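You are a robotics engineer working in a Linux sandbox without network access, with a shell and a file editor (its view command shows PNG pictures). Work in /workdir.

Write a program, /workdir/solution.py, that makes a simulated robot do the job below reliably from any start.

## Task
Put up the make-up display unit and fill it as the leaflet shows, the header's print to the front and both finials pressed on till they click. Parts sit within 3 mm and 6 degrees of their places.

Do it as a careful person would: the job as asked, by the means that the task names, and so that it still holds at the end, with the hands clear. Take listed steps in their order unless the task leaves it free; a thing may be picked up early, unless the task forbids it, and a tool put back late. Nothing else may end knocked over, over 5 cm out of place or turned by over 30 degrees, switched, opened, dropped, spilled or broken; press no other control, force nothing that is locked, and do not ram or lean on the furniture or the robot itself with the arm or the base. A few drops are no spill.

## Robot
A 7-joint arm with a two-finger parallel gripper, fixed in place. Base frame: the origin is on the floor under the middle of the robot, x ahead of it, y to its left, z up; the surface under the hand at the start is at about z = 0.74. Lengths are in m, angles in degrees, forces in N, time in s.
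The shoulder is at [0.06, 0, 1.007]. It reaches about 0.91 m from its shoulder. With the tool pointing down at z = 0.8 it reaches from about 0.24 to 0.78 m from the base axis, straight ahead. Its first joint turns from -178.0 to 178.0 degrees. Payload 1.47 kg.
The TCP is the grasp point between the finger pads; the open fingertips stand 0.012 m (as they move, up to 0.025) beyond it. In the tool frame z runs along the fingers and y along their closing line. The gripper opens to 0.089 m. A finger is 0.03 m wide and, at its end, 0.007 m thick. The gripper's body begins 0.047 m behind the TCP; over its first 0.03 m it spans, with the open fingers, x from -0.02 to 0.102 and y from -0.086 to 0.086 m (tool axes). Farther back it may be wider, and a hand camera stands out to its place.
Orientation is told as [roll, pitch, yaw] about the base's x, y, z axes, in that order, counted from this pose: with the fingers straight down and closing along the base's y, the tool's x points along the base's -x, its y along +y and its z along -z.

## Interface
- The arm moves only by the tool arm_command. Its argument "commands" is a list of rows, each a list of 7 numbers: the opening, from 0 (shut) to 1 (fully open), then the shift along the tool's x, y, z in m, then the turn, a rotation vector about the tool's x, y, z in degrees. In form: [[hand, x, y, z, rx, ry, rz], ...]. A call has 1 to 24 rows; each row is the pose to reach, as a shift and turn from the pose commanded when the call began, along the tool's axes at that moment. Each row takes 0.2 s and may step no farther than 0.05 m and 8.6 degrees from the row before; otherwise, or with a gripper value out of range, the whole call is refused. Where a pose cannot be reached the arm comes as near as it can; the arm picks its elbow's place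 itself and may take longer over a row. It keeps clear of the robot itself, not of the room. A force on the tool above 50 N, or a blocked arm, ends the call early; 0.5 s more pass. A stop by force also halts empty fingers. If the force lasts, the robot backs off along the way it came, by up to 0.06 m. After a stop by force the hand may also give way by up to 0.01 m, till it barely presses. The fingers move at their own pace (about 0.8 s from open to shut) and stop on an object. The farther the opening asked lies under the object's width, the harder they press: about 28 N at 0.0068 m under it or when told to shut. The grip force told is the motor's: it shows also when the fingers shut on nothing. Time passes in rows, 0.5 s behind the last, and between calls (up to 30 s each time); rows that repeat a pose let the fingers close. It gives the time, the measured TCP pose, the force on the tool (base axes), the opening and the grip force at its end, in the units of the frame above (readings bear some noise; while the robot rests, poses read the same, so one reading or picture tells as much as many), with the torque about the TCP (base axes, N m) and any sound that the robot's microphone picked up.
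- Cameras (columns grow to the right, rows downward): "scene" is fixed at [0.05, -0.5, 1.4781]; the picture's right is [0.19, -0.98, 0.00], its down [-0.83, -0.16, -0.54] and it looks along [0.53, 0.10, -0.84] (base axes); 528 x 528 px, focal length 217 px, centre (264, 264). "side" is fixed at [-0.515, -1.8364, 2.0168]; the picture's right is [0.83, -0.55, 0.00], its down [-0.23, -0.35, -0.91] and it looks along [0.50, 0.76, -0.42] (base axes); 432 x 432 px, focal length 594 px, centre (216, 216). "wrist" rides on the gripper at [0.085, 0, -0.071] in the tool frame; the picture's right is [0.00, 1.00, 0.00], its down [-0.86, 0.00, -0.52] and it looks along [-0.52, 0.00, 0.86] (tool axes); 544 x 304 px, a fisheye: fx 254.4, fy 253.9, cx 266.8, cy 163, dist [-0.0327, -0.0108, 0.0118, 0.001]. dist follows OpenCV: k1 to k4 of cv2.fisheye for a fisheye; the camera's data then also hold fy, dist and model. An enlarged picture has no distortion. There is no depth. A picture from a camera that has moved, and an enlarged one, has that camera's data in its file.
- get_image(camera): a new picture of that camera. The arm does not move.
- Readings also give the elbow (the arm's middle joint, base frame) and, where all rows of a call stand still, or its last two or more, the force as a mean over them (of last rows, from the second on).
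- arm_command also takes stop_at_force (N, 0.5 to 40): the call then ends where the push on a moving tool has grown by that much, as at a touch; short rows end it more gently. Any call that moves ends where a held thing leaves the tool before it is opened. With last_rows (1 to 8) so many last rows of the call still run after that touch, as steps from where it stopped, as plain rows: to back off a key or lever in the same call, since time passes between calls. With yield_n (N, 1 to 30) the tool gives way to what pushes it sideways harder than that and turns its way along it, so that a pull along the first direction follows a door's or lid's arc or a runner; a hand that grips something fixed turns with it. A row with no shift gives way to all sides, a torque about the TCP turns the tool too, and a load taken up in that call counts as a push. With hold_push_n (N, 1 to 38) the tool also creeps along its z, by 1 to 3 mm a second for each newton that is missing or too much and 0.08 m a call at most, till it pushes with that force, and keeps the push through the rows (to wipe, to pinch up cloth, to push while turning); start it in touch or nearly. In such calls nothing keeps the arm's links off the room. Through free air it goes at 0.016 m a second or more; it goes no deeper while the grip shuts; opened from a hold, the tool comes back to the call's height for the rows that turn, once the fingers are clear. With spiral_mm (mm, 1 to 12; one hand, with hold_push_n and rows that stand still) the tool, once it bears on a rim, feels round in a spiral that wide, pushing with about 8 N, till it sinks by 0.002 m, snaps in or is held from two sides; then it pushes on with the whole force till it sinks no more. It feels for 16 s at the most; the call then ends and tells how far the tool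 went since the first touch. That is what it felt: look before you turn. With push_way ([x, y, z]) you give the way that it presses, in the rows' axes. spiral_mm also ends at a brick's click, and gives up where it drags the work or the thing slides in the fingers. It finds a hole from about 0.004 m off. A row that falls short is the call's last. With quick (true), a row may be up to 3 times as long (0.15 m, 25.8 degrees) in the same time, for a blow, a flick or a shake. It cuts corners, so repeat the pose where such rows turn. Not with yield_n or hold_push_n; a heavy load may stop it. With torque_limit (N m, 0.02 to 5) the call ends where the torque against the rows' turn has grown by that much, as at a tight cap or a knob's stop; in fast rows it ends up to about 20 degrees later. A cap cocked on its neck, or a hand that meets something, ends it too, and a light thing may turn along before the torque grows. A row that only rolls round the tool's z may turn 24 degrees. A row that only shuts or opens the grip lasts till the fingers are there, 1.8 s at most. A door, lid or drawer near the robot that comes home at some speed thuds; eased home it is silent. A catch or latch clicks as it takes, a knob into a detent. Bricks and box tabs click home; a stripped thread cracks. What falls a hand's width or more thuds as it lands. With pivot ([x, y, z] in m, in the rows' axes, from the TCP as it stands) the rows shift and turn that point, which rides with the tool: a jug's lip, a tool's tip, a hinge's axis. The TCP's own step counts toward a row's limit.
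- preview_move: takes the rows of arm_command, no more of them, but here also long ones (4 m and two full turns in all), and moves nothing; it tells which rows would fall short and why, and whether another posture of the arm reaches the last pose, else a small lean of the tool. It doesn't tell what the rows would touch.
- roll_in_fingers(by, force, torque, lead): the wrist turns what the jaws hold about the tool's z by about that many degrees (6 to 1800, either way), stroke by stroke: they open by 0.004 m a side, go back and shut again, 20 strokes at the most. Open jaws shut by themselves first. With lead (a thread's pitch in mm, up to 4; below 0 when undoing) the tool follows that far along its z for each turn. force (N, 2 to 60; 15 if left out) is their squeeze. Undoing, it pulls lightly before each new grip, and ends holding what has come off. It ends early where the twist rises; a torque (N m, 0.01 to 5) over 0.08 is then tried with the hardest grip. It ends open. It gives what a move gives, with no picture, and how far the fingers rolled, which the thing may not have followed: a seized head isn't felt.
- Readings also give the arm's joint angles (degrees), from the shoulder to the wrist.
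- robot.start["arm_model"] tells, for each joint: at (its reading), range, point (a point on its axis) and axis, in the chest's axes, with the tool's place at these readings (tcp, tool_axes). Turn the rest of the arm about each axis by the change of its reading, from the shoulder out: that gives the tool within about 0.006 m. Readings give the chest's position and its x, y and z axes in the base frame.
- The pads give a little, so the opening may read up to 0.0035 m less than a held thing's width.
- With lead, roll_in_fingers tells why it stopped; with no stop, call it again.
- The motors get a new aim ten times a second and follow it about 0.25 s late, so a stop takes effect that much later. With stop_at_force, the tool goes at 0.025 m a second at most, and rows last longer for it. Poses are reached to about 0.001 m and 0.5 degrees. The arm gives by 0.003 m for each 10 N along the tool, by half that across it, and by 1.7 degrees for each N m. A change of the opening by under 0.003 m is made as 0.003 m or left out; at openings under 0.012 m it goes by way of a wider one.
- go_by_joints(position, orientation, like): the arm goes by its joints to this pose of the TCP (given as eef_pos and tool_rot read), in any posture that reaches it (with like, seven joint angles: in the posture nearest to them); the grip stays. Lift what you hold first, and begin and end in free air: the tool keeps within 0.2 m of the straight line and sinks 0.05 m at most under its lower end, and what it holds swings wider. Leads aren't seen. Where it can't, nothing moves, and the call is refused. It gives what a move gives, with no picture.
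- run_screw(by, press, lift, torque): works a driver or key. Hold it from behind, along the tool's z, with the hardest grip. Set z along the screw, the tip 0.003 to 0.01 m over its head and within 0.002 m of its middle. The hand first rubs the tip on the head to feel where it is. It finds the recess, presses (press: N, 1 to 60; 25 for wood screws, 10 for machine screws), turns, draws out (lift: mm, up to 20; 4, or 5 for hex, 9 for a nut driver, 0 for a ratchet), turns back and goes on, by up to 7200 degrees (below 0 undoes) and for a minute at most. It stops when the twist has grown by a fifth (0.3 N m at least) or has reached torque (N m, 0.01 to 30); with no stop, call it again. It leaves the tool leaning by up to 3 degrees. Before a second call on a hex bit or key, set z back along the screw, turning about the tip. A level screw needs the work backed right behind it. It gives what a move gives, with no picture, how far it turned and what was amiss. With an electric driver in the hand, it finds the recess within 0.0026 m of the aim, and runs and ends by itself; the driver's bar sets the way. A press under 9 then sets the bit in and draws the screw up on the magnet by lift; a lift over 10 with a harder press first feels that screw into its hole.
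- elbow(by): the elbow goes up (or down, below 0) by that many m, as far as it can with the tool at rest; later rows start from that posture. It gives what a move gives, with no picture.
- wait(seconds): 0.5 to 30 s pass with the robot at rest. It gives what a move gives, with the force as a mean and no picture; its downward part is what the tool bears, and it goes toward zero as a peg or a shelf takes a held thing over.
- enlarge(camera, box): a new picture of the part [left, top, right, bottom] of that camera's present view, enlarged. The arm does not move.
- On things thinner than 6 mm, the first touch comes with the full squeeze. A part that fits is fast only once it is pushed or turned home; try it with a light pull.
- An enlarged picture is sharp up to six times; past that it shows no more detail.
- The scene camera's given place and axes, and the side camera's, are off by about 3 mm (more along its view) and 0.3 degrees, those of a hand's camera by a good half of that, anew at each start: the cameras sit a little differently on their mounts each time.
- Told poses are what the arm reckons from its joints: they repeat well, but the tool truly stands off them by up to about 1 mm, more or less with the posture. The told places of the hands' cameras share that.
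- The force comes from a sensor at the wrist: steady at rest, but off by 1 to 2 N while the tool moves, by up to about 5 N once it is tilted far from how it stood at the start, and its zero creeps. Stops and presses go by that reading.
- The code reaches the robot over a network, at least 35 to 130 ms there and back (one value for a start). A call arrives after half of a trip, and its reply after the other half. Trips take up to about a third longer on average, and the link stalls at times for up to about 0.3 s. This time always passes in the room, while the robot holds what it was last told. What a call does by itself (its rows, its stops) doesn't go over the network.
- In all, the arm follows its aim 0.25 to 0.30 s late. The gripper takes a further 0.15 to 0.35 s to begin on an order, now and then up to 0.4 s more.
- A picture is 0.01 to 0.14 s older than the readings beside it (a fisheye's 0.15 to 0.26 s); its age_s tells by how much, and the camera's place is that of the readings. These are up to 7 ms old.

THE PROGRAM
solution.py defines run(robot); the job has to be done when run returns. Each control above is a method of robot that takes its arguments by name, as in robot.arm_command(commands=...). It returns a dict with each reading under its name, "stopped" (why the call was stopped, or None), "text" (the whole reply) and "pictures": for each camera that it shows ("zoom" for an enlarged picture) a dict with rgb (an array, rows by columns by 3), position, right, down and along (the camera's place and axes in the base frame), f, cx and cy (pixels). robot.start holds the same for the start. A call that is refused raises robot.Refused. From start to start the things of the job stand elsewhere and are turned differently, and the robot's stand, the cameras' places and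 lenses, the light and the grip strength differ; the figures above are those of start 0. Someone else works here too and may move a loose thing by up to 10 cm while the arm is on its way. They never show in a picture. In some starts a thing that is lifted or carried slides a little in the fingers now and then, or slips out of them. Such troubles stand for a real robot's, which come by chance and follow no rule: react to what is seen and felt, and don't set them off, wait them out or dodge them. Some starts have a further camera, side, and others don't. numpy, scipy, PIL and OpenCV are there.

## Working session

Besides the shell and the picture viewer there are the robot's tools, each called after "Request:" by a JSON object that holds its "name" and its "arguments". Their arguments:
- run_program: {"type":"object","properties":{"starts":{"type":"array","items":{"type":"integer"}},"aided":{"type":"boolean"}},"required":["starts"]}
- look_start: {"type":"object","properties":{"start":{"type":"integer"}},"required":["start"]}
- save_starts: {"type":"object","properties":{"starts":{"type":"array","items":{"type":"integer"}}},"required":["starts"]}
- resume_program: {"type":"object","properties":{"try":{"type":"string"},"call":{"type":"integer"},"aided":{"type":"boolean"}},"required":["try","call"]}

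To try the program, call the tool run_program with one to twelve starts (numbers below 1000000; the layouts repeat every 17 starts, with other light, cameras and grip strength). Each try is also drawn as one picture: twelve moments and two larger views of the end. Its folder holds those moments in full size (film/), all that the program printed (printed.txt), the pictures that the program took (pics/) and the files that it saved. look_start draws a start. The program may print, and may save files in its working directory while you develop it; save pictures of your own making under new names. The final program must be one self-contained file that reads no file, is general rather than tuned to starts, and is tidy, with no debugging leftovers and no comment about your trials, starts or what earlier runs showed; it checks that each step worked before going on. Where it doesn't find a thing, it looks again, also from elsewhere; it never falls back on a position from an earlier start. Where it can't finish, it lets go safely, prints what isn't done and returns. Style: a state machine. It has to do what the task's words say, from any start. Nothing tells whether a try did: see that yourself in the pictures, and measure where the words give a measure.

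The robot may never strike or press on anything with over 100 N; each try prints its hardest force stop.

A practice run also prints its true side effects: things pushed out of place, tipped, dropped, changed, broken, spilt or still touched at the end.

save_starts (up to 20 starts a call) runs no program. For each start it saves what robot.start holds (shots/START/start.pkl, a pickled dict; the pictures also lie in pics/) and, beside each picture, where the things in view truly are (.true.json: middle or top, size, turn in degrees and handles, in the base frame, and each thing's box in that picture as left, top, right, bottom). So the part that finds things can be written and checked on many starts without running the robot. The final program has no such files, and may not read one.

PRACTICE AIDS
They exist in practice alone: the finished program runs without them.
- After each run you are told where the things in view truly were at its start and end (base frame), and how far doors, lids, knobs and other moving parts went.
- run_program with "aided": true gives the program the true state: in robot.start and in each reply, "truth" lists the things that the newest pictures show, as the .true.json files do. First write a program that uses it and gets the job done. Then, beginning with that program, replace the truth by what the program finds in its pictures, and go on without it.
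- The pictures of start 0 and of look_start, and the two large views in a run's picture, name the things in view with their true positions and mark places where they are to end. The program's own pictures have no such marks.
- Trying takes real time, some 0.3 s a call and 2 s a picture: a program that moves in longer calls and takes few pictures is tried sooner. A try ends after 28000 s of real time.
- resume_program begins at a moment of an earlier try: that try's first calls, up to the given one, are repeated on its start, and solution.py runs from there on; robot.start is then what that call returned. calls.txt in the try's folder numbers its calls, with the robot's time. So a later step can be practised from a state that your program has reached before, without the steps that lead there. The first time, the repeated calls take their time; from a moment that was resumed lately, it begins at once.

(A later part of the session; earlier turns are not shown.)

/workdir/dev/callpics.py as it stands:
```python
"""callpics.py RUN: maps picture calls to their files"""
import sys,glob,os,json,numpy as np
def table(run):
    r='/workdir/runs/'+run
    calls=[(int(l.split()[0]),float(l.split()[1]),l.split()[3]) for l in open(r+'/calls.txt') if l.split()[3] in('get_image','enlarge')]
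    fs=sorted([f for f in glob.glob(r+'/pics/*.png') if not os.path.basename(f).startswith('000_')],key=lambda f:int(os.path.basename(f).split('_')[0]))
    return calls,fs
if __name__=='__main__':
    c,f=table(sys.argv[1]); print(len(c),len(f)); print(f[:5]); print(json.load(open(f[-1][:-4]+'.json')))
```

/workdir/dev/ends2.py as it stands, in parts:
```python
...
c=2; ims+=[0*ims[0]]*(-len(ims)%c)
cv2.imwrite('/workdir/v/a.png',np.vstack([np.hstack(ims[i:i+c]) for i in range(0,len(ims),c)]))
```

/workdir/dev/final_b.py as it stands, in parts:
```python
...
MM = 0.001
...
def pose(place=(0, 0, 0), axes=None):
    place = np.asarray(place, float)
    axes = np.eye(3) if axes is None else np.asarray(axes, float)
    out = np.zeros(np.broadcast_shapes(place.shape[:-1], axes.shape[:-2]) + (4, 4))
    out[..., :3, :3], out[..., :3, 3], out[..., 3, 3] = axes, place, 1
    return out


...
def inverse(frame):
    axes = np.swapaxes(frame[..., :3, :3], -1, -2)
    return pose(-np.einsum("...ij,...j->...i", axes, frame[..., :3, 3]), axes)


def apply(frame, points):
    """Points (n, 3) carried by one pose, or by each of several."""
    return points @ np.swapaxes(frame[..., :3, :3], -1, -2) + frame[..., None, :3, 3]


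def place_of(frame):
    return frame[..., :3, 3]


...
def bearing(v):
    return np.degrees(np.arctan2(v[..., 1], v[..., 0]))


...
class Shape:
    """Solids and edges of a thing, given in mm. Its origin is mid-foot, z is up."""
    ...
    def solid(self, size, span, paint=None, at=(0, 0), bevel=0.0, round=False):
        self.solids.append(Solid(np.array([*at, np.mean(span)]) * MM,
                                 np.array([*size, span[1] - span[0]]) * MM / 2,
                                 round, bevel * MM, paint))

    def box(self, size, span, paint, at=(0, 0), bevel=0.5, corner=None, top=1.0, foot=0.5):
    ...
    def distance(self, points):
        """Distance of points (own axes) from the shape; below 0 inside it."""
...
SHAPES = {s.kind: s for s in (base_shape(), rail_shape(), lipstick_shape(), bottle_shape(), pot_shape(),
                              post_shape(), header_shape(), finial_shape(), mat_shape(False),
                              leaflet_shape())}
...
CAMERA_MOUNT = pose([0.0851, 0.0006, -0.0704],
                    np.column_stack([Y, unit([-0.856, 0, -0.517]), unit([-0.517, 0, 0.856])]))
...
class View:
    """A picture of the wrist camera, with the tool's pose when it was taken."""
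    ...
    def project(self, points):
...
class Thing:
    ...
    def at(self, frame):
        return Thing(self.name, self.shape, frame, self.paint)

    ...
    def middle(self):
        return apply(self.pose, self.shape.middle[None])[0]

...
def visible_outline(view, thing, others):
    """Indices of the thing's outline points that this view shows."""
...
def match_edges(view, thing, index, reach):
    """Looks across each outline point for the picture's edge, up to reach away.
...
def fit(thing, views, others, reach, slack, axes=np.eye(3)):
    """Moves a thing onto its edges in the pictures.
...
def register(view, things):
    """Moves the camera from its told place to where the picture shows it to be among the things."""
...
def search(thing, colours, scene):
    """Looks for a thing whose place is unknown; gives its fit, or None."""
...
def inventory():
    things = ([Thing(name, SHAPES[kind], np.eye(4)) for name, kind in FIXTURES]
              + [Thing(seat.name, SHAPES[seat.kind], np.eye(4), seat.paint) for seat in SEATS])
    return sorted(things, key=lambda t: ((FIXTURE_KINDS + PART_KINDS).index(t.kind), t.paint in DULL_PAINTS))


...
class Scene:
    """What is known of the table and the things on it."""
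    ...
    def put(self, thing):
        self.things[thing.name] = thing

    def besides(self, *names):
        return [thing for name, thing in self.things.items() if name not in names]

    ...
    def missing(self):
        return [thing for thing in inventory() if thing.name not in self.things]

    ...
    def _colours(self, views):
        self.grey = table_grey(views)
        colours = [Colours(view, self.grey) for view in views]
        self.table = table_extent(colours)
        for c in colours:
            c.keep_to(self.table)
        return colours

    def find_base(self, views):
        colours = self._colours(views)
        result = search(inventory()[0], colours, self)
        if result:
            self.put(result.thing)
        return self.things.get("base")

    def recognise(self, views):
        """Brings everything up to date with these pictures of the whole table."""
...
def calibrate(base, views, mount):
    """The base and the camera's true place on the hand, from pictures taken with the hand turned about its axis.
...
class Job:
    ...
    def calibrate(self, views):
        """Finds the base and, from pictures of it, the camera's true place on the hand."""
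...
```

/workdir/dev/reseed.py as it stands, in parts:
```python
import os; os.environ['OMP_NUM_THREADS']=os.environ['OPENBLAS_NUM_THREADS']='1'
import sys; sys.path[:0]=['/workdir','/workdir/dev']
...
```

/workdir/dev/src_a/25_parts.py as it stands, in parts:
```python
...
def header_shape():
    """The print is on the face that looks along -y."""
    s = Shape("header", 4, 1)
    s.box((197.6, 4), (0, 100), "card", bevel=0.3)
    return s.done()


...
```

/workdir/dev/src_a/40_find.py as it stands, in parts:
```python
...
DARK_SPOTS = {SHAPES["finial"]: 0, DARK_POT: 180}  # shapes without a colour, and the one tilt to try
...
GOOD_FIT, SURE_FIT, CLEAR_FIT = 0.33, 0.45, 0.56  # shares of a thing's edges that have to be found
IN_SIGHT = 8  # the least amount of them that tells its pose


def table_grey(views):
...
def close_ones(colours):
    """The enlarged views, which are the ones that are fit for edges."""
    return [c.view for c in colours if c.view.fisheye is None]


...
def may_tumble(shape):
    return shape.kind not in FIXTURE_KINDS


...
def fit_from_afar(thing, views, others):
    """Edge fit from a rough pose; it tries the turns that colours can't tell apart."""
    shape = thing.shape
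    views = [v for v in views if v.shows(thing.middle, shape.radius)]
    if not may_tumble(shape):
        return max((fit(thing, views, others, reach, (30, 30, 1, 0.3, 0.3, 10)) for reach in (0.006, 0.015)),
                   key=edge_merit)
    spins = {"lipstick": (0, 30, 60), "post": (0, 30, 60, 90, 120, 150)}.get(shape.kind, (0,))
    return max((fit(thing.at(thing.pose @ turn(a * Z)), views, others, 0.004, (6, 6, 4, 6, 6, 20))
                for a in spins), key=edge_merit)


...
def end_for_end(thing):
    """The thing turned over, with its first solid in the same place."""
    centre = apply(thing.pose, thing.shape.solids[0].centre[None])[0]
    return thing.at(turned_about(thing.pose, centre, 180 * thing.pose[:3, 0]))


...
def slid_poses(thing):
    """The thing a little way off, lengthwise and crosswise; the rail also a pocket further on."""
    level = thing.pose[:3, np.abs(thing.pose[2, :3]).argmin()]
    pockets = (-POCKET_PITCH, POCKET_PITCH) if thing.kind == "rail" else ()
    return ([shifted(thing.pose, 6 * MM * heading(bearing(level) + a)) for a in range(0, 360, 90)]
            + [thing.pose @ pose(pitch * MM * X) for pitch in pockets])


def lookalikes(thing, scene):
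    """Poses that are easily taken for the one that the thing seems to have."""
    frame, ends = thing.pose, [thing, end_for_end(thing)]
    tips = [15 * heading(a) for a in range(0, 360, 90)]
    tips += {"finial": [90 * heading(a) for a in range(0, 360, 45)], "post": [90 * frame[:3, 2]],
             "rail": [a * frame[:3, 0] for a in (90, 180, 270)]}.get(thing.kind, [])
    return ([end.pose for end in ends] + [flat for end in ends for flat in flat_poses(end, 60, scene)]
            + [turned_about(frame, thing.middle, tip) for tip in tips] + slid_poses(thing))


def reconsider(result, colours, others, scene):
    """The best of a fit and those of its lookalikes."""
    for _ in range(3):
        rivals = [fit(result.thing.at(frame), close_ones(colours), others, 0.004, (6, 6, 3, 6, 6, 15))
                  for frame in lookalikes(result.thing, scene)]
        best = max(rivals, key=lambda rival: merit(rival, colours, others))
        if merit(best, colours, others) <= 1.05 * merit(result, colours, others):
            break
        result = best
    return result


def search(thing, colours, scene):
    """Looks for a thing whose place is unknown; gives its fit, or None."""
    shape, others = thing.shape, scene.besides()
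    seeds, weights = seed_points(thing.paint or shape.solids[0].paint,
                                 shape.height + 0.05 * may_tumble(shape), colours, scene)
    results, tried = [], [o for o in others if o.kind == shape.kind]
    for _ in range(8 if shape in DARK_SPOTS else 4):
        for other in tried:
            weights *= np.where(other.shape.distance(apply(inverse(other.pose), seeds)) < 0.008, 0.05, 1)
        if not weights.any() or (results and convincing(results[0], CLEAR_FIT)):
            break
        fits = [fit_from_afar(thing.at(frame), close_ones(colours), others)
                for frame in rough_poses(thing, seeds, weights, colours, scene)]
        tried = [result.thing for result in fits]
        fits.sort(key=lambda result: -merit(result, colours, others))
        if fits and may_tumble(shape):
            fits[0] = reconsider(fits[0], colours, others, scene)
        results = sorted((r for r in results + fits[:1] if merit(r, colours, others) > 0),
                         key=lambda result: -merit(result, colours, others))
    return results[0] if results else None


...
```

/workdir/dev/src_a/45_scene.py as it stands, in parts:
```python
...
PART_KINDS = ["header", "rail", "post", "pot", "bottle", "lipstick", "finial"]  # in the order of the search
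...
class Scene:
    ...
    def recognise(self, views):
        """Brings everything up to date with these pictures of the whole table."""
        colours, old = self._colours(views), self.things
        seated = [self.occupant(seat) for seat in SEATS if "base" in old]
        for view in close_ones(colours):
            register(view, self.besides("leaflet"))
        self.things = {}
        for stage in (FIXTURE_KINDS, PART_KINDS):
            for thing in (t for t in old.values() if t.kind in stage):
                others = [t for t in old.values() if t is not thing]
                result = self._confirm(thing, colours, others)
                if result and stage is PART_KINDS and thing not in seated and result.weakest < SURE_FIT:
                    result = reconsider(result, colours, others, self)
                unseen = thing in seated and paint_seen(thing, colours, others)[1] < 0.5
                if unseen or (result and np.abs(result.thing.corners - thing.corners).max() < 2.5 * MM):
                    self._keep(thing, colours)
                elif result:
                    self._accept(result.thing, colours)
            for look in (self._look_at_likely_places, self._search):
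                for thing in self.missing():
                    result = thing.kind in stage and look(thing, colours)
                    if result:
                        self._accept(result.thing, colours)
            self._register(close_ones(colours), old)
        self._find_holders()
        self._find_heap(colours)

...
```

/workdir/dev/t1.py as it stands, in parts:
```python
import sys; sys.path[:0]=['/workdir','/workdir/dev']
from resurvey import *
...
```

```bash
cd /workdir && cp -r src dev/src_b && grep -n -E "solids|halves|centres" src/5*.py src/6*.py src/7*.py; cat > dev/fixt.py <<'EOF'
"""fixt.py MODULE SEEDS [nolikely]: fixtures, header and posts in the saved first surveys"""
import os; os.environ['OMP_NUM_THREADS']=os.environ['OPENBLAS_NUM_THREADS']='1'
import sys,glob,json,pickle,time,importlib; sys.path[:0]=['/workdir','/workdir/dev']
S=importlib.import_module(sys.argv[1]); globals().update({k:v for k,v in vars(S).items() if not k.startswith('__')})
from callpics import table
from multiprocessing import Pool
cv2.setNumThreads(1)
def load(f):
    j=json.load(open(f[:-4]+'.json')); j['rgb']=cv2.imread(f)[...,::-1].copy(); return j
_inv=S.inventory
S.inventory=lambda: [t for t in _inv() if t.kind in('base','leaflet','mat','header')]
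S.Scene._find_heap=lambda *a: None
if 'nolikely' in sys.argv: S.Scene._likely_poses=lambda *a: []
def one(run):
    c,f=table(run); w=0.0888; out=[]
    cache=f'/workdir/sv/cal_{run}.pk'
    if not os.path.exists(cache):
        scene=Scene(); base=scene.find_base([View(load(x),w,CAMERA_MOUNT) for x in f[:20]])
        base,mount=calibrate(base,[View(load(x),w,CAMERA_MOUNT) for x in f[20:26]],CAMERA_MOUNT); pickle.dump((base.pose,mount),open(cache,'wb'))
    P,mount=pickle.load(open(cache,'rb'))
    for seed in eval(sys.argv[2]):
        scene=Scene(); scene.rng=np.random.default_rng(seed); scene.put(Thing('base',SHAPES['base'],P))
        views=[View(load(x),w,mount) for x in f[:20]]; t0=time.process_time(); scene.recognise(views); dt=time.process_time()-t0
        s=f'{run} {seed} {dt:4.1f}s missing {[t.name for t in scene.missing()]}'
        for t in sorted(scene.besides('base'),key=lambda t:(t.kind,t.middle[1])):
            r=fit(t,views[1::2],scene.besides(t.name),MM,(.01,)*6)
            s+=f' | {t.kind} {((t.middle-place_of(P))*1000).round().astype(int)} {bearing(t.pose[:3,0]):.0f} {r.share:.2f}/{r.weakest:.2f}'+(' BAD' if t.kind!='leaflet' and r.weakest<0.33 else '')
        out.append(s)
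    return '\n'.join(out)
if __name__=='__main__':
    runs=[os.path.basename(d) for d in sorted(glob.glob('/workdir/runs/'+os.environ.get('RUNS','0[345]*'))) if len(glob.glob(d+'/pics/*'))>70 and not os.path.basename(d).startswith(('038','041'))]
    with Pool(2) as p:
        for s in p.imap(one,runs): print(s,flush=True)
EOF
nohup python3 dev/fixt.py final_b "(1,2)" > v/fixt_old.txt 2>&1 &
sleep 560; cat v/fixt_old.txt | cut -c1-230
```

```text
src/50_reach.py:113:    for s in shape.solids:
src/70_job.py:206:        arm, half = self.arm, self.move.thing.shape.halves[0, 0]
034_start211 1 13.5s missing [] | header [  97 -290   58] -90 0.90/0.79 | leaflet [284  47 123] -91 0.26/0.15 | mat [   0 -290   15] -90 0.62/0.56 | mat [ 17 287   4] -92 0.74/0.72
034_start211 2 13.5s missing [] | header [  97 -290   58] -90 0.90/0.79 | leaflet [285  53 121] -91 0.26/0.12 | mat [   0 -290   15] -90 0.62/0.56 | mat [ 17 287   4] 88 0.74/0.72
034_start212 1 13.5s missing [] | header [  96 -290   58] -90 0.85/0.69 | leaflet [369 -40 122] -75 0.13/0.11 | mat [  -1 -290   15] -90 0.60/0.52 | mat [ -5 292   4] -95 0.68/0.60
034_start212 2 13.6s missing [] | header [  96 -290   58] -90 0.85/0.69 | leaflet [345 -55 122] -69 0.14/0.13 | mat [  -1 -290   15] -90 0.60/0.51 | mat [ -5 292   4] -95 0.68/0.60
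034_start213 1 13.4s missing [] | header [  98 -291   58] -87 0.89/0.85 | leaflet [283 -57 122] -101 0.14/0.10 | mat [   0 -296   15] -87 0.68/0.63 | mat [ -7 291   4] 90 0.81/0.79
034_start213 2 12.2s missing [] | header [  98 -291   58] -87 0.89/0.84 | leaflet [288 -67 122] -102 0.13/0.10 | mat [   0 -296   15] -87 0.68/0.63 | mat [ -7 291   4] 90 0.81/0.79
034_start214 1 10.6s missing [] | header [ 124 -304   58] -94 0.89/0.80 | leaflet [302 -64 123] -99 0.19/0.14 | mat [  27 -298   15] -94 0.69/0.67 | mat [  5 288   4] 90 0.67/0.56
034_start214 2 10.2s missing [] | header [ 124 -304   58] -94 0.89/0.80 | leaflet [305 -56 122] -98 0.15/0.09 | mat [  27 -298   15] -94 0.69/0.67 | mat [  5 288   4] 90 0.67/0.56
034_start215 1 16.7s missing [] | header [  89 -289   58] -90 0.69/0.55 | leaflet [297 -24 121] -113 0.12/0.08 | mat [  -8 -289   15] -90 0.59/0.55 | mat [ -6 291   4] -90 0.50/0.35
034_start215 2 16.4s missing [] | header [  89 -289   58] -90 0.69/0.55 | leaflet [296 -25 122] -113 0.12/0.06 | mat [  -8 -289   15] -90 0.59/0.56 | mat [ -6 291   4] -90 0.50/0.35
034_start216 1 16.8s missing [] | header [ 102 -298   60] -93 0.83/0.72 | leaflet [317 -43 122] -75 0.16/0.13 | mat [   5 -295   15] -93 0.53/0.45 | mat [-35 300   4] 87 0.58/0.46
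034_start216 2 16.6s missing [] | header [ 102 -298   60] -93 0.83/0.72 | leaflet [309 -54 123] -78 0.17/0.14 | mat [   5 -295   15] -93 0.53/0.45 | mat [-35 300   4] -93 0.59/0.46
034_start217 1 13.4s missing [] | header [ 117 -293   58] -91 0.89/0.79 | leaflet [290  15 121] -101 0.15/0.10 | mat [  20 -292   15] -91 0.60/0.58 | mat [  0 290   4] 90 0.63/0.58
034_start217 2 13.1s missing [] | header [ 117 -293   58] -91 0.89/0.79 | leaflet [296  13 121] -103 0.16/0.10 | mat [  20 -292   15] -91 0.61/0.59 | mat [  0 290   4] 90 0.63/0.58
035_start218 1 17.1s missing [] | header [  97 -290   58] -90 0.84/0.76 | leaflet [302  71 122] -94 0.19/0.12 | mat [   0 -290   15] -90 0.55/0.48 | mat [ 18 305   4] 86 0.63/0.57
035_start218 2 16.5s missing [] | header [  97 -290   58] -90 0.84/0.76 | leaflet [302  71 122] -95 0.18/0.12 | mat [   0 -290   15] -90 0.55/0.48 | mat [ 18 305   4] -94 0.63/0.57
035_start219 1 16.2s missing [] | header [  98 -290   58] -90 0.84/0.79 | leaflet [272  12 121] -97 0.12/0.09 | mat [   1 -290   15] -90 0.60/0.48 | mat [  2 302   4] 89 0.58/0.50
035_start219 2 15.1s missing [] | header [  98 -290   58] -90 0.84/0.79 | leaflet [271  13 121] -97 0.11/0.09 | mat [   1 -290   15] -90 0.60/0.47 | mat [  2 302   4] -91 0.58/0.50
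035_start220 1 12.6s missing [] | header [ 105 -292   58] -91 0.89/0.86 | leaflet [302 -17 123] -95 0.40/0.22 | mat [   8 -290   15] -91 0.68/0.64 | mat [ -4 288   4] -91 0.74/0.66
035_start220 2 12.5s missing [] | header [ 105 -292   58] -91 0.89/0.86 | leaflet [302 -14 122] -96 0.35/0.17 | mat [   8 -290   15] -91 0.68/0.64 | mat [ -4 288   4] -91 0.74/0.66
035_start221 1 12.9s missing [] | header [ 102 -292   58] -89 0.78/0.67 | leaflet [328  -7 122] -114 0.13/0.10 | mat [   5 -294   15] -89 0.54/0.50 | mat [-41 314   4] -100 0.67/0.64
035_start221 2 13.0s missing [] | header [ 102 -292   58] -89 0.78/0.67 | leaflet [324   0 122] -118 0.10/0.07 | mat [   5 -294   15] -89 0.54/0.50 | mat [-41 314   4] -100 0.67/0.64
035_start222 1 16.3s missing [] | header [  97 -290   58] -90 0.82/0.72 | leaflet [314  22 124] -90 0.30/0.19 | mat [   0 -290   15] -90 0.60/0.45 | mat [ 19 288   4] 91 0.59/0.47
035_start222 2 16.3s missing [] | header [  97 -290   58] -90 0.82/0.72 | leaflet [326  36 120] -91 0.12/0.07 | mat [   0 -290   15] -90 0.60/0.45 | mat [ 19 288   4] 91 0.59/0.47
035_start223 1 14.2s missing [] | header [ 114 -290   58] -87 0.87/0.81 | leaflet [315  36 119] -86 0.22/0.16 | mat [  17 -295   15] -87 0.66/0.63 | mat [ -1 316   4] 85 0.65/0.56
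035_start223 2 14.1s missing [] | header [ 114 -290   58] -87 0.87/0.81 | leaflet [315  36 120] -86 0.22/0.18 | mat [  17 -295   15] -87 0.66/0.63 | mat [ -1 316   4] 85 0.65/0.56
035_start224 1 12.7s missing [] | header [  59 -281   58] -90 0.82/0.62 | leaflet [274  15 122] -92 0.12/0.07 | mat [ -38 -281   15] -90 0.51/0.43 | mat [-22 301   4] -86 0.66/0.61
035_start224 2 13.2s missing [] | header [  59 -281   58] -90 0.82/0.62 | leaflet [295   7 122] -100 0.14/0.11 | mat [ -38 -281   15] -90 0.51/0.44 | mat [-22 301   4] -86 0.66/0.61
036_start225 1 10.6s missing [] | header [ 145 -281   58] -90 0.90/0.82 | leaflet [359 -21 124] -101 0.23/0.15 | mat [  47 -281   15] -90 0.63/0.61 | mat [ 39 311   4] 84 0.63/0.56
036_start225 2 12.7s missing [] | header [ 145 -281   58] -90 0.90/0.82 | leaflet [358 -21 125] -101 0.24/0.17 | mat [  47 -281   15] -90 0.63/0.61 | mat [ 39 311   4] 84 0.64/0.57
036_start226 1 12.9s missing [] | header [  89 -292   58] -90 0.91/0.87 | leaflet [282 -65 124] -97 0.21/0.15 | mat [  -8 -292   15] -90 0.68/0.63 | mat [-19 295   4] -92 0.75/0.66
036_start226 2 12.7s missing [] | header [  89 -292   58] -90 0.91/0.87 | leaflet [281 -65 124] -97 0.21/0.14 | mat [  -8 -292   15] -90 0.68/0.63 | mat [-19 295   4] -92 0.75/0.66
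036_start227 1 11.5s missing [] | header [  88 -304   58] -84 0.92/0.86 | leaflet [260  74 126] -89 0.40/0.09 | mat [  -8 -315   15] -84 0.65/0.59 | mat [-27 309   4] -83 0.75/0.69
036_start227 2 11.2s missing [] | header [  88 -304   58] -84 0.92/0.86 | leaflet [261  69 124] -90 0.34/0.08 | mat [  -8 -315   15] -84 0.65/0.59 | mat [-27 309   4] 97 0.75/0.69
036_start5001 1 13.1s missing [] | header [  60 -281   58] -90 0.91/0.81 | leaflet [253  35 122] -97 0.18/0.11 | mat [ -37 -281   15] -90 0.59/0.48 | mat [-22 301   4] 94 0.70/0.67
036_start5001 2 13.4s missing [] | header [  60 -281   58] -90 0.91/0.81 | leaflet [254  36 121] -95 0.15/0.11 | mat [ -37 -281   15] -90 0.59/0.47 | mat [-22 301   4] 94 0.70/0.67
036_start6123 1 13.2s missing [] | header [  61 -281   58] -90 0.80/0.72 | leaflet [268  44 123] -87 0.15/0.13 | mat [ -36 -281   15] -90 0.50/0.40 | mat [-23 301   4] -86 0.67/0.61
036_start6123 2 13.7s missing [] | header [  61 -281   58] -90 0.80/0.71 | leaflet [303   2 122] -78 0.11/0.08 | mat [ -36 -281   15] -90 0.50/0.40 | mat [-23 301   4] -86 0.67/0.61
036_start7345 1 13.9s missing [] | header [  98 -290   58] -90 0.86/0.77 | leaflet [319  24 122] -91 0.27/0.14 | mat [   1 -290   15] -90 0.62/0.47 | mat [ 19 288   4] 91 0.62/0.52
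036_start7345 2 13.7s missing [] | header [  98 -290   58] -90 0.86/0.77 | leaflet [319  27 122] -89 0.25/0.12 | mat [   1 -290   15] -90 0.62/0.47 | mat [ 19 288   4] 91 0.62/0.52
036_start8567 1 14.1s missing [] | header [ 104 -292   58] -92 0.76/0.69 | leaflet [325  -6 121] -97 0.14/0.09 | mat [   7 -290   15] -92 0.60/0.54 | mat [ -3 288   4] 88 0.68/0.62
036_start8567 2 13.5s missing [] | header [ 104 -292   58] -92 0.76/0.69 | leaflet [338 -14 122] -104 0.12/0.12 | mat [   7 -290   15] -92 0.60/0.54 | mat [ -3 288   4] -92 0.68/0.62
042_start306 1 17.2s missing [] | header [ 102 -292   58] -89 0.71/0.61 | leaflet [321   5 123] -118 0.12/0.09 | mat [   5 -294   15] -89 0.51/0.44 | mat [-42 314   4] 80 0.65/0.61
042_start306 2 16.5s missing [] | header [ 102 -292   58] -89 0.71/0.61 | leaflet [327   4 122] -118 0.12/0.08 | mat [   5 -294   15] -89 0.51/0.44 | mat [-42 314   4] -100 0.64/0.60
042_start309 1 14.6s missing [] | header [  60 -281   58] -90 0.86/0.74 | leaflet [282   0 121] -83 0.10/0.04 | mat [ -37 -281   15] -90 0.55/0.42 | mat [-22 300   4] -86 0.67/0.61
042_start309 2 13.5s missing [] | header [  60 -281   58] -90 0.86/0.74 | leaflet [271  39 122] -100 0.11/0.09 | mat [ -37 -281   15] -90 0.55/0.42 | mat [-22 300   4] -86 0.67/0.61
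042_start310 1 17.1s missing [] | header [ 144 -281   58] -90 0.73/0.61 | leaflet [365 -30 121] -107 0.11/0.08 | mat [  47 -281   15] -90 0.55/0.49 | mat [ 40 311   4] 84 0.56/0.53
042_start310 2 16.3s missing [] | header [ 144 -281   58] -90 0.74/0.62 | leaflet [379 -11 124] -99 0.17/0.10 | mat [  47 -281   15] -90 0.55/0.49 | mat [ 40 311   4] 84 0.56/0.53
042_start312 1 14.1s missing [] | header [  88 -304   58] -84 0.90/0.81 | leaflet [269  66 118] -88 0.21/0.12 | mat [  -8 -314   15] -84 0.62/0.57 | mat [-27 309   4] -83 0.73/0.67
042_start312 2 14.1s missing [] | header [  88 -304   58] -84 0.90/0.81 | leaflet [267  66 117] -89 0.24/0.13 | mat [  -8 -314   15] -84 0.62/0.57 | mat [-27 309   4] 97 0.73/0.67
042_start318 1 13.1s missing [] | header [ 100 -299   58] -93 0.84/0.75 | leaflet [301 -49 121] -79 0.18/0.14 | mat [   3 -294   15] -93 0.62/0.58 | mat [-33 300   4] 87 0.67/0.53
042_start318 2 12.8s missing [] | header [ 100 -299   58] -93 0.84/0.75 | leaflet [305 -57 120] -81 0.20/0.13 | mat [   3 -294   15] -93 0.62/0.58 | mat [-33 300   4] 87 0.67/0.54
043_start1020 1 11.3s missing [] | header [ 102 -293   58] -89 0.90/0.85 | leaflet [286  -2 122] -108 0.24/0.21 | mat [   5 -294   15] -89 0.66/0.65 | mat [-42 314   4] -100 0.79/0.72
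043_start1020 2 10.7s missing [] | header [ 102 -293   58] -89 0.90/0.85 | leaflet [288  -5 122] -110 0.26/0.24 | mat [   5 -294   15] -89 0.66/0.65 | mat [-42 314   4] -100 0.78/0.72
043_start1021 1 10.2s missing [] | header [  98 -290   58] -90 0.93/0.86 | leaflet [305  34 126] -89 0.45/0.08 | mat [   1 -290   15] -90 0.67/0.54 | mat [ 19 289   4] 91 0.68/0.60
043_start1021 2 10.2s missing [] | header [  98 -290   58] -90 0.93/0.86 | leaflet [305  32 125] -89 0.50/0.17 | mat [   1 -290   15] -90 0.66/0.54 | mat [ 19 289   4] 91 0.68/0.60
043_start1022 1 13.9s missing [] | header [ 115 -290   58] -87 0.86/0.81 | leaflet [317  40 120] -85 0.13/0.09 | mat [  18 -295   15] -87 0.65/0.60 | mat [ -1 316   4] 85 0.68/0.56
043_start1022 2 13.7s missing [] | header [ 115 -290   58] -87 0.86/0.81 | leaflet [330  38 123] -78 0.19/0.16 | mat [  18 -295   15] -87 0.65/0.60 | mat [ -1 316   4] 85 0.68/0.57
043_start1023 1 13.5s missing [] | header [  59 -281   58] -90 0.90/0.79 | leaflet [259  38 119] -95 0.15/0.10 | mat [ -38 -281   15] -90 0.61/0.51 | mat [-22 301   4] -86 0.72/0.68
043_start1023 2 13.9s missing [] | header [  59 -281   58] -90 0.90/0.79 | leaflet [248  61 123] -93 0.17/0.09 | mat [ -38 -281   15] -90 0.60/0.51 | mat [-22 301   4] -86 0.72/0.68
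043_start1024 1 15.7s missing [] | header [ 144 -281   58] -90 0.89/0.82 | leaflet [355 -28 122] -109 0.16/0.12 | mat [  46 -281   15] -90 0.60/0.58 | mat [ 39 310   4] -96 0.67/0.62
043_start1024 2 16.3s missing [] | header [ 144 -281   58] -90 0.89/0.82 | leaflet [357 -33 122] -111 0.18/0.14 | mat [  46 -281   15] -90 0.60/0.57 | mat [ 39 310   4] -96 0.66/0.61
043_start1025 1 10.5s missing [] | header [  90 -291   58] -90 0.89/0.83 | leaflet [286 -61 122] -95 0.20/0.11 | mat [  -7 -292   15] -90 0.66/0.60 | mat [-20 295   4] 88 0.73/0.65
043_start1025 2 10.9s missing [] | header [  90 -291   58] -90 0.89/0.83 | leaflet [286 -61 123] -94 0.19/0.11 | mat [  -7 -292   15] -90 0.66/0.60 | mat [-20 295   4] 88 0.73/0.65
```

```bash
cd /workdir && sed -n 110,122p src/25_parts.py && python3 - <<'EOF'
def sub(f,a,b):
    s=open(f).read(); assert s.count(a)==1,(f,a,s.count(a)); open(f,'w').write(s.replace(a,b))
sub('src/25_parts.py','''    """The print is on the face that looks along -y."""
    s = Shape("header", 4, 1)
    s.box((197.6, 4), (0, 100), "card", bevel=0.3)
''','''    """The print is on the face that looks along -y; only its lower part has a colour to speak of."""
    s = Shape("header", 4, 1)
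    s.solid((197.6, 2), (18, 58), "card", at=(0, -1), bevel=0.3)
    s.box((197.6, 4), (0, 100), None, bevel=0.3)
''')
sub('src/40_find.py','''    frame, ends = thing.pose, [thing, end_for_end(thing)]
''','''    frame, ends = thing.pose, [thing, end_for_end(thing)]
    if not may_tumble(thing.shape):
        return [frame] + slid_poses(thing)
''')
sub('src/40_find.py','''    for _ in range(3):
        rivals = [fit(result.thing.at(frame), close_ones(colours), others, 0.004, (6, 6, 3, 6, 6, 15))
''','''    slack = (6, 6, 3, 6, 6, 15) if may_tumble(result.thing.shape) else ON_TABLE
    for _ in range(3):
        rivals = [fit(result.thing.at(frame), close_ones(colours), others, 0.004, slack)
''')
sub('src/40_find.py','''        return max((fit(thing, views, others, reach, (30, 30, 1, 0.3, 0.3, 10)) for reach in (0.006, 0.015)),
                   key=edge_merit)
''','''        return max((fit(thing, views, others, reach, ON_TABLE) for reach in (0.006, 0.015)), key=edge_merit)
''')
sub('src/40_find.py','''IN_SIGHT = 8  # the least amount of them that tells its pose
''','''IN_SIGHT = 8  # the least amount of them that tells its pose
ON_TABLE = (30, 30, 1, 0.3, 0.3, 10)  # slack of a fixture that is being looked for
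''')
sub('src/40_find.py','''    for _ in range(8 if shape in DARK_SPOTS else 4):
''','''    for other in tried:
        weights *= other.shape.distance(apply(inverse(other.pose), seeds)) > 2 * MM
    for _ in range(8 if shape in DARK_SPOTS else 4):
''')
sub('src/40_find.py','''        if fits and may_tumble(shape):
''','''        if fits and shape.kind != "leaflet":
''')
sub('src/45_scene.py','''if result and stage is PART_KINDS and thing not in seated and result.weakest < SURE_FIT:''','''if result and thing not in seated and result.weakest < SURE_FIT:''')
EOF
cat src/*.py > dev/cand_c.py; sleep 200; grep -c . v/fixt_old.txt; grep -E "BAD|missing \['" v/fixt_old.txt; pgrep -f fixt.py
```

```text
            s.solid((31, 27), (MAT_TOP, 18), at=holder)
    return s.done()


def leaflet_shape():
    s = Shape("leaflet", 12, 1)
    s.box((420, 1), (0, 297), "print", bevel=0)
    return s.done()


SHAPES = {s.kind: s for s in (base_shape(), rail_shape(), lipstick_shape(), bottle_shape(), pot_shape(),
                              post_shape(), header_shape(), finial_shape(), mat_shape(False),
                              leaflet_shape())}
92
8191
8193
8194
```

```bash
cd /workdir && sleep 60; grep -c . v/fixt_old.txt; grep -E "BAD|missing \['" v/fixt_old.txt; python3 - <<'EOF'
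import json,glob,re,collections
names=collections.Counter()
for f in glob.glob('shots/*/pics/*.true.json'):
    j=json.load(open(f))
    for t in (j if isinstance(j,list) else j.get('things',j)): names[t['name'] if isinstance(t,dict) else t]+=1
print(names)
by=collections.defaultdict(list)
for l in open('v/fixt_old.txt'):
    m=re.match(r'\d+_start(\d+).*leaflet \[\s*(\S+)\s+(\S+)\s+(\S+)\] (\S+) (\S+)',l)
    if m: by[int(m[1])%17].append(f'({m[2]},{m[3]},{m[5]};{m[6][1:4]})')
for k in sorted(by): print(k,' '.join(by[k]))
EOF
cat src/55_plan.py | head -150
```

```text
100
057_start86492 2 15.0s missing ['second mat', 'header'] | leaflet [290  20 122] -95 0.15/0.11 | mat [  0 290   4] 90 0.65/0.57
Counter({'grooved post': 102, 'tester unit base': 51, 'lipstick rail': 51, 'beige tester lipstick': 51, 'pink tester lipstick': 51, 'orange tester lipstick': 51, 'red tester lipstick': 51, 'purple tester lipstick': 51, 'brown tester lipstick': 51, 'pink shadow pot': 51, 'gold shadow pot': 51, 'teal shadow pot': 51, 'purple shadow pot': 51, 'light foundation bottle': 51, 'dark foundation bottle': 51})
0 (328,-7,-114;.13) (324,0,-118;.10) (321,5,-118;.12) (327,4,-118;.12) (286,-2,-108;.24) (288,-5,-110;.26)
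1 (314,22,-90;.30) (326,36,-91;.12) (319,24,-91;.27) (319,27,-89;.25) (305,34,-89;.45) (305,32,-89;.50)
2 (315,36,-86;.22) (315,36,-86;.22) (317,40,-85;.13) (330,38,-78;.19)
3 (274,15,-92;.12) (295,7,-100;.14) (253,35,-97;.18) (254,36,-95;.15) (268,44,-87;.15) (303,2,-78;.11) (282,0,-83;.10) (271,39,-100;.11) (259,38,-95;.15) (248,61,-93;.17)
4 (359,-21,-101;.23) (358,-21,-101;.24) (365,-30,-107;.11) (379,-11,-99;.17) (355,-28,-109;.16) (357,-33,-111;.18)
5 (282,-65,-97;.21) (281,-65,-97;.21) (286,-61,-95;.20) (286,-61,-94;.19)
6 (260,74,-89;.40) (261,69,-90;.34) (269,66,-88;.21) (267,66,-89;.24) (273,69,-87;.23) (260,75,-89;.40)
7 (284,47,-91;.26) (285,53,-91;.26) (309,47,-83;.11) (309,47,-83;.11) (291,45,-93;.19) (306,79,-98;.15)
8 (369,-40,-75;.13) (345,-55,-69;.14) (310,-5,-76;.23) (310,-16,-82;.23) (335,-57,-76;.13) (340,-54,-74;.11) (313,-16,-82;.21) (321,-44,-77;.16)
9 (283,-57,-101;.14) (288,-67,-102;.13) (287,-72,-99;.15) (287,-72,-99;.16)
10 (302,-64,-99;.19) (305,-56,-98;.15) (321,-73,-94;.13) (316,-78,-89;.14)
11 (297,-24,-113;.12) (296,-25,-113;.12) (296,-24,-115;.16) (296,-24,-115;.16) (298,-13,-107;.12) (306,-19,-111;.10)
12 (317,-43,-75;.16) (309,-54,-78;.17) (301,-49,-79;.18) (305,-57,-81;.20) (285,-59,-80;.45) (286,-59,-80;.41) (304,-45,-78;.19) (301,-51,-79;.18)
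13 (290,15,-101;.15) (296,13,-103;.16) (291,10,-102;.17) (290,11,-102;.16) (291,18,-96;.15) (290,20,-95;.15)
14 (302,71,-94;.19) (302,71,-95;.18) (309,68,-86;.21) (302,71,-91;.22) (309,73,-90;.20) (309,73,-90;.20)
15 (272,12,-97;.12) (271,13,-97;.11) (275,16,-98;.14) (276,14,-98;.14)
16 (302,-17,-95;.40) (302,-14,-96;.35) (325,-6,-97;.14) (338,-14,-104;.12) (310,-5,-94;.27) (316,-8,-97;.29)


# ------------------------------------------------------------ planning grasps

# A way to take a kind of thing (mm): the bearing of the closing line and the width along it, the heights
# between which the pads bear, how far under the top the fingertips may end, shifts to the side, how far the
# fingers reach past the line that they bear on, their most lean, and the roll after which all this holds.
Purchase = namedtuple("Purchase", "bearing width span depths offsets overs lean roll",
                      defaults=((0,), (15.5, 11, 7, 4), 180, 0))
PURCHASES = {
    "rail": [Purchase(90, 35, (0, 31), (13, 18), (0, -15, 15, -30, 30), (15.5,), 30)],
    "lipstick": [Purchase(0, 19, (35, 73), (14, 24, 32, 40)), Purchase(0, 18.5, (1, 33), (50, 62, 72))],
    "bottle": [Purchase(0, 22.6, (60, 86), (16, 25, 33)), Purchase(0, 29, (3, 53), (55, 65, 75))],
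    "pot": [Purchase(0, 37, (1, 24), (10, 12, 18, 25, 30))],
    "post": [Purchase(90, 18, (0, 134), (24, 36, 55)), Purchase(0, 22, (0, 134), (24, 36, 55))],
    "header": [Purchase(b, 4, (0, 99), (39,), (0, -20, 20, -40, 40), (15.5,), 30) for b in (90, 270)],
    "finial": [Purchase(0, 24.7, (0.5, 14.3), (15, 17.5, 23.5, 28))],
}
# Less sure ones, for things that have fallen awkwardly.
MAKESHIFTS = {
    "rail": [Purchase(b, width, (0, 31), (13, 18), (0, -30, 30, -55, 55, -75, 75), (15.5,), lean, roll)
             for b, width, lean, roll in ((90, 35, 180, 0), (90, 32, 90, 90), (270, 32, 90, 90))],
    "lipstick": [Purchase(0, 19, (35, 73), (14, 24, 40), (-6, 6), (4,)),
                 Purchase(0, 18.5, (1, 33), (62, 72), (-6, 6), (4,)),
                 *(Purchase(b, 74, (1, 18), (7, 14), lean=30, roll=90) for b in (90, 270))],
    "pot": [Purchase(0, 37, (1, 24), (6,)), *(Purchase(b, 25, (3, 34), (14, 24), lean=0, roll=90) for b in (90, 270))],
    "post": [Purchase(b, width, (0, 134), (24, 55, 90, 120), (-6, 0, 6), (4,)) for b, width in ((90, 18), (0, 22))],
    "finial": [Purchase(0, 24.7, (0.5, 14.3), (11,)),
               *(Purchase(b, 20.5, (5, 20), (12, 17), lean=0, roll=90) for b in (90, 270))],
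}
PAD_HALF, PAD_LENGTH = 13.5 * MM, 35 * MM
SLACK_OPENING = 9 * MM  # how much wider than the thing the fingers open
LOOK_HEIGHT = 0.045
STEADY_LEAN = 30  # a part goes into its seat only if the fingers lean on it no more than this
ROOMY, FAIR = 8.0, 2.0  # marks of moves
OPEN_ROOM = [(14, -3), (30, -25), (50, -50)]  # around a thing that lies in the open: to the side and underneath

Hold = namedtuple("Hold", "grip width lean cost")  # grip: the tool's pose in the thing's axes
Move = namedtuple("Move", "thing hold pick place seat mark")  # without a seat the thing is only set down


def opening_for(hold):
    return max(hold.width + SLACK_OPENING, 15 * MM)


def hand_around(hold):
    return hand_points(opening_for(hold), hold.width)


@lru_cache(maxsize=None)
def holds(kind, makeshift):
    """All the ways to have a kind of thing between the pads."""
    shape, found = SHAPES[kind], []
    for way in PURCHASES[kind] + MAKESHIFTS.get(kind, []) * makeshift:
        hand, tip = surface(hand_shape(way.width * MM)), fingertip(way.width * MM)
        needed = np.where(hand[:, 2] < tip - PAD_LENGTH - 5 * MM, min(5, way.width / 3) * MM, -MM)
        rolled = pose(shape.middle) @ turn(way.roll * X)
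        half = apply(inverse(rolled), shape.corners)[:, 2].max()
        top = rolled @ pose(half * Z) @ turn((way.bearing - 90) * Z) @ FINGERS_DOWN
        leans = range(-way.lean, way.lean + 1, 15)
        for lean, over, depth, offset in product(leans, way.overs, way.depths, way.offsets):
            cos, sin = np.abs(heading(lean)[:2])
            fingertips = np.array([offset + np.copysign(1, lean) * (over - 15.5 * cos), 0, depth - 15.5 * sin]) * MM
            grip = top @ pose(fingertips) @ turn(lean * Y) @ pose(-tip * Z)
            axis = apply(top, np.outer(2 * half - np.arange(*way.span) * MM, Z) + offset * MM * X)
            x, _, z = apply(inverse(grip), axis).T
            contact = axis[(np.abs(x) < PAD_HALF) & (z < tip) & (z > tip - PAD_LENGTH)]
            sure = len(contact) >= 7 and abs(lean) <= 150 and (lean or over == 15.5)
            if (sure or makeshift and len(contact) >= 4) and (shape.distance(apply(grip, hand)) > needed).all():
                lever = np.linalg.norm((contact.mean(0) - shape.middle) * [1, 1, sin])
                cost = 12 / min(len(contact), 24) + lever / (0.01 if offset else 0.02) + (not sure) * (15.5 - over) / 5
                found.append(Hold(grip, way.width * MM, round(angle_between(grip[:3, 2], -Z)), cost))
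    return found


def touching(lean):
    """The tool's pose when the shut fingertips bear on the origin; leaning ones do so with their edge."""
    return FINGERS_DOWN @ turn(lean * Y) @ pose([np.sign(lean) * (PAD_HALF - 3 * MM), 0, -fingertip(0)])


def approach(tool, height):
    """The tool's pose this far back on its way down, which runs between the fingers' faces."""
    closing = tool[..., :3, 1]
    return shifted(tool, height * unit(Z - closing[..., 2:] * closing))


def marks(tools, points, carried, relief):
    """How good these poses are for the hand, and the points that it carries, to come down to; -inf if it can't."""
    out = np.full(len(tools), -np.inf)
    lean, slope = angle_between(tools[:, :3, 2], -Z), np.abs(angle_between(tools[:, :3, 1], Z) - 90)
    index = np.flatnonzero((lean < 95) & (slope < 47))
    if not len(index):
        return out
    index = index[reachable(tools[index], 1)]
    out[index] = np.minimum(relief.grade(tools[index], points),
                            relief.grade(approach(tools[index], 0.02), points[::3]))
    index = np.flatnonzero(np.isfinite(out))
    if not len(index):
        return out
    sight = np.linspace(place_of(CAMERA_MOUNT), carried.mean(0), 40)[:-8]
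    out[index] -= 1.5 * (relief.lack(tools[index], sight, [(7, -10)])[0] > 0)
    rise = relief.lack(tools[index], np.vstack([points[::3], carried]), [LEAST_ROOM])[0]
    raised = approach(tools[index], np.maximum(rise, LOOK_HEIGHT)[:, None])
    out[index[~reachable(drawn_in(raised), 0.5)]] = -np.inf
    angles, stretch, _ = posture(tools)
    return (out - lean / 20 - slope / 8 - (np.abs(angles[:, 6]) / 110) ** 2
            - np.maximum(stretch - 0.6, 0) * 20 - np.maximum(np.abs(angles[:, 4]) - 45, 0) / 30)


def best_pose(frames, hold, shape, relief):
    """The best of the tool poses that have this hold on a thing at one of the frames, and its mark."""
    tools = frames @ hold.grip
    grades = marks(tools, hand_around(hold), apply(inverse(hold.grip), surface(shape)[::3]), relief)
    return tools[grades.argmax()], grades.max()


def picks(thing, relief, most_lean, makeshift=False):
    """(mark, hold, tool pose) for each hold that can be had on the thing as it is."""
    frame = thing.pose
    if not thing.shape.symmetry and thing.tilt > 1:
        frame = turned_like(thing.shape, frame, pose(axes=np.column_stack(
            [level := unit(np.cross(Z, frame[:3, 2])), np.cross(frame[:3, 2], level), frame[:3, 2]])))
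    found = []
    for hold in holds(thing.kind, makeshift):
        if hold.lean <= most_lean:
            tool, mark = best_pose(frame @ equal_turns(thing.shape), hold, thing.shape, relief)
            if np.isfinite(mark):
                found.append((mark - hold.cost, hold, tool))
    return found


def best_move(thing, options, frames, relief, seat=None):
    """The best way to take the thing by one of the options to one of the frames; or None."""
    best = None
    for mark, hold, pick in sorted(options, key=lambda option: -option[0]) if len(frames) else ():
        if best and mark + sum(grade[2] for grade in GRADES) < best.mark:
            break
        place, more = best_pose(frames, hold, thing.shape, relief)
        if np.isfinite(more) and (best is None or mark + more > best.mark):
            best = Move(thing, hold, pick, place, seat, mark + more)
    return best


def out_of_ease(spots):
    """How far spots lie from the ring in which the hand can lean every way."""
    return np.maximum(np.abs(np.linalg.norm(spots[..., :2] - SHOULDER[:2], axis=-1) - 0.51) - 0.07, 0)


def free_spots(scene, relief, near, radius, count=6):
    """Flat places on the table or a mat with much room around them."""
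```

```bash
cd /workdir && (RUNS=057_start86492 python3 dev/fixt.py cand_c "range(8)" | cut -c1-220 > v/c1.txt &) ; cat > dev/leaf.py <<'EOF'
import os; os.environ['OMP_NUM_THREADS']=os.environ['OPENBLAS_NUM_THREADS']='1'
import sys; sys.path[:0]=['/workdir','/workdir/dev']
import json,pickle,time
from cand_c import *
import cand_c as S
from callpics import table
def load(f):
    j=json.load(open(f[:-4]+'.json')); j['rgb']=cv2.imread(f)[...,::-1].copy(); return j
def setup(run):
    c,f=table(run); P,mount=pickle.load(open(f'/workdir/sv/cal_{run}.pk','rb'))
    scene=Scene(); scene.put(Thing('base',SHAPES['base'],P)); views=[View(load(x),0.0888,mount) for x in f[:20]]
    colours=scene._colours(views)
    for v in close_ones(colours): register(v,scene.besides())
    return scene,colours
def desc(r):
    t=r.thing; return f'{(t.middle*1000).round(1)} foot z {t.pose[2,3]*1000:.1f} tilt {t.tilt:.1f} yaw {bearing(t.pose[:3,0]):.1f} {r.share:.2f}/{r.weakest:.2f}/{r.amount:.0f}'
def overlay(view,t):
    im=view.rgb.copy(); idx=visible_outline(view,t,[])
    if len(idx):
        m=match_edges(view,t,idx,0.001)
        for p,s,o,px in zip(view.project(m.points),m.strength,m.offsets,m.pixel):
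            cv2.circle(im,tuple(int(round(x*16)) for x in p),24,(0,255,0) if s>0.3 and abs(o)<max(0.0005,px) else (255,0,0),-1,cv2.LINE_AA,4)
    return im[...,::-1]
if __name__=='__main__':
    scene,colours=setup(sys.argv[1]); scene.rng=np.random.default_rng(int(sys.argv[2]))
    r=search(inventory()[1],colours,scene); print(desc(r)); views=close_ones(colours)
    for i in range(int(sys.argv[3])): r=fit(r.thing,views,scene.besides(),0.008,(10,10,10,3,3,3)); print(desc(r))
    vs=sorted(views,key=lambda v:-len(visible_outline(v,r.thing,[])))[:6]
    ims=[cv2.resize(overlay(v,r.thing),(520,520)) for v in vs]
    cv2.imwrite('/workdir/v/a.png',np.vstack([np.hstack(ims[:3]),np.hstack(ims[3:])]))
EOF
python3 dev/leaf.py 043_start1021 2 4
```

```text
[887.6 -38.4 865.6] foot z 744.7 tilt 35.6 yaw -89.5 0.53/0.17/194
[882.  -40.8 869.7] foot z 745.2 tilt 33.0 yaw -89.6 0.56/0.25/210
[878.3 -41.7 872. ] foot z 745.2 tilt 31.3 yaw -89.5 0.57/0.28/211
[876.  -41.4 873.4] foot z 745.1 tilt 30.3 yaw -89.5 0.64/0.38/210
[875.7 -41.5 873.6] foot z 745.2 tilt 30.2 yaw -89.4 0.64/0.38/210
```

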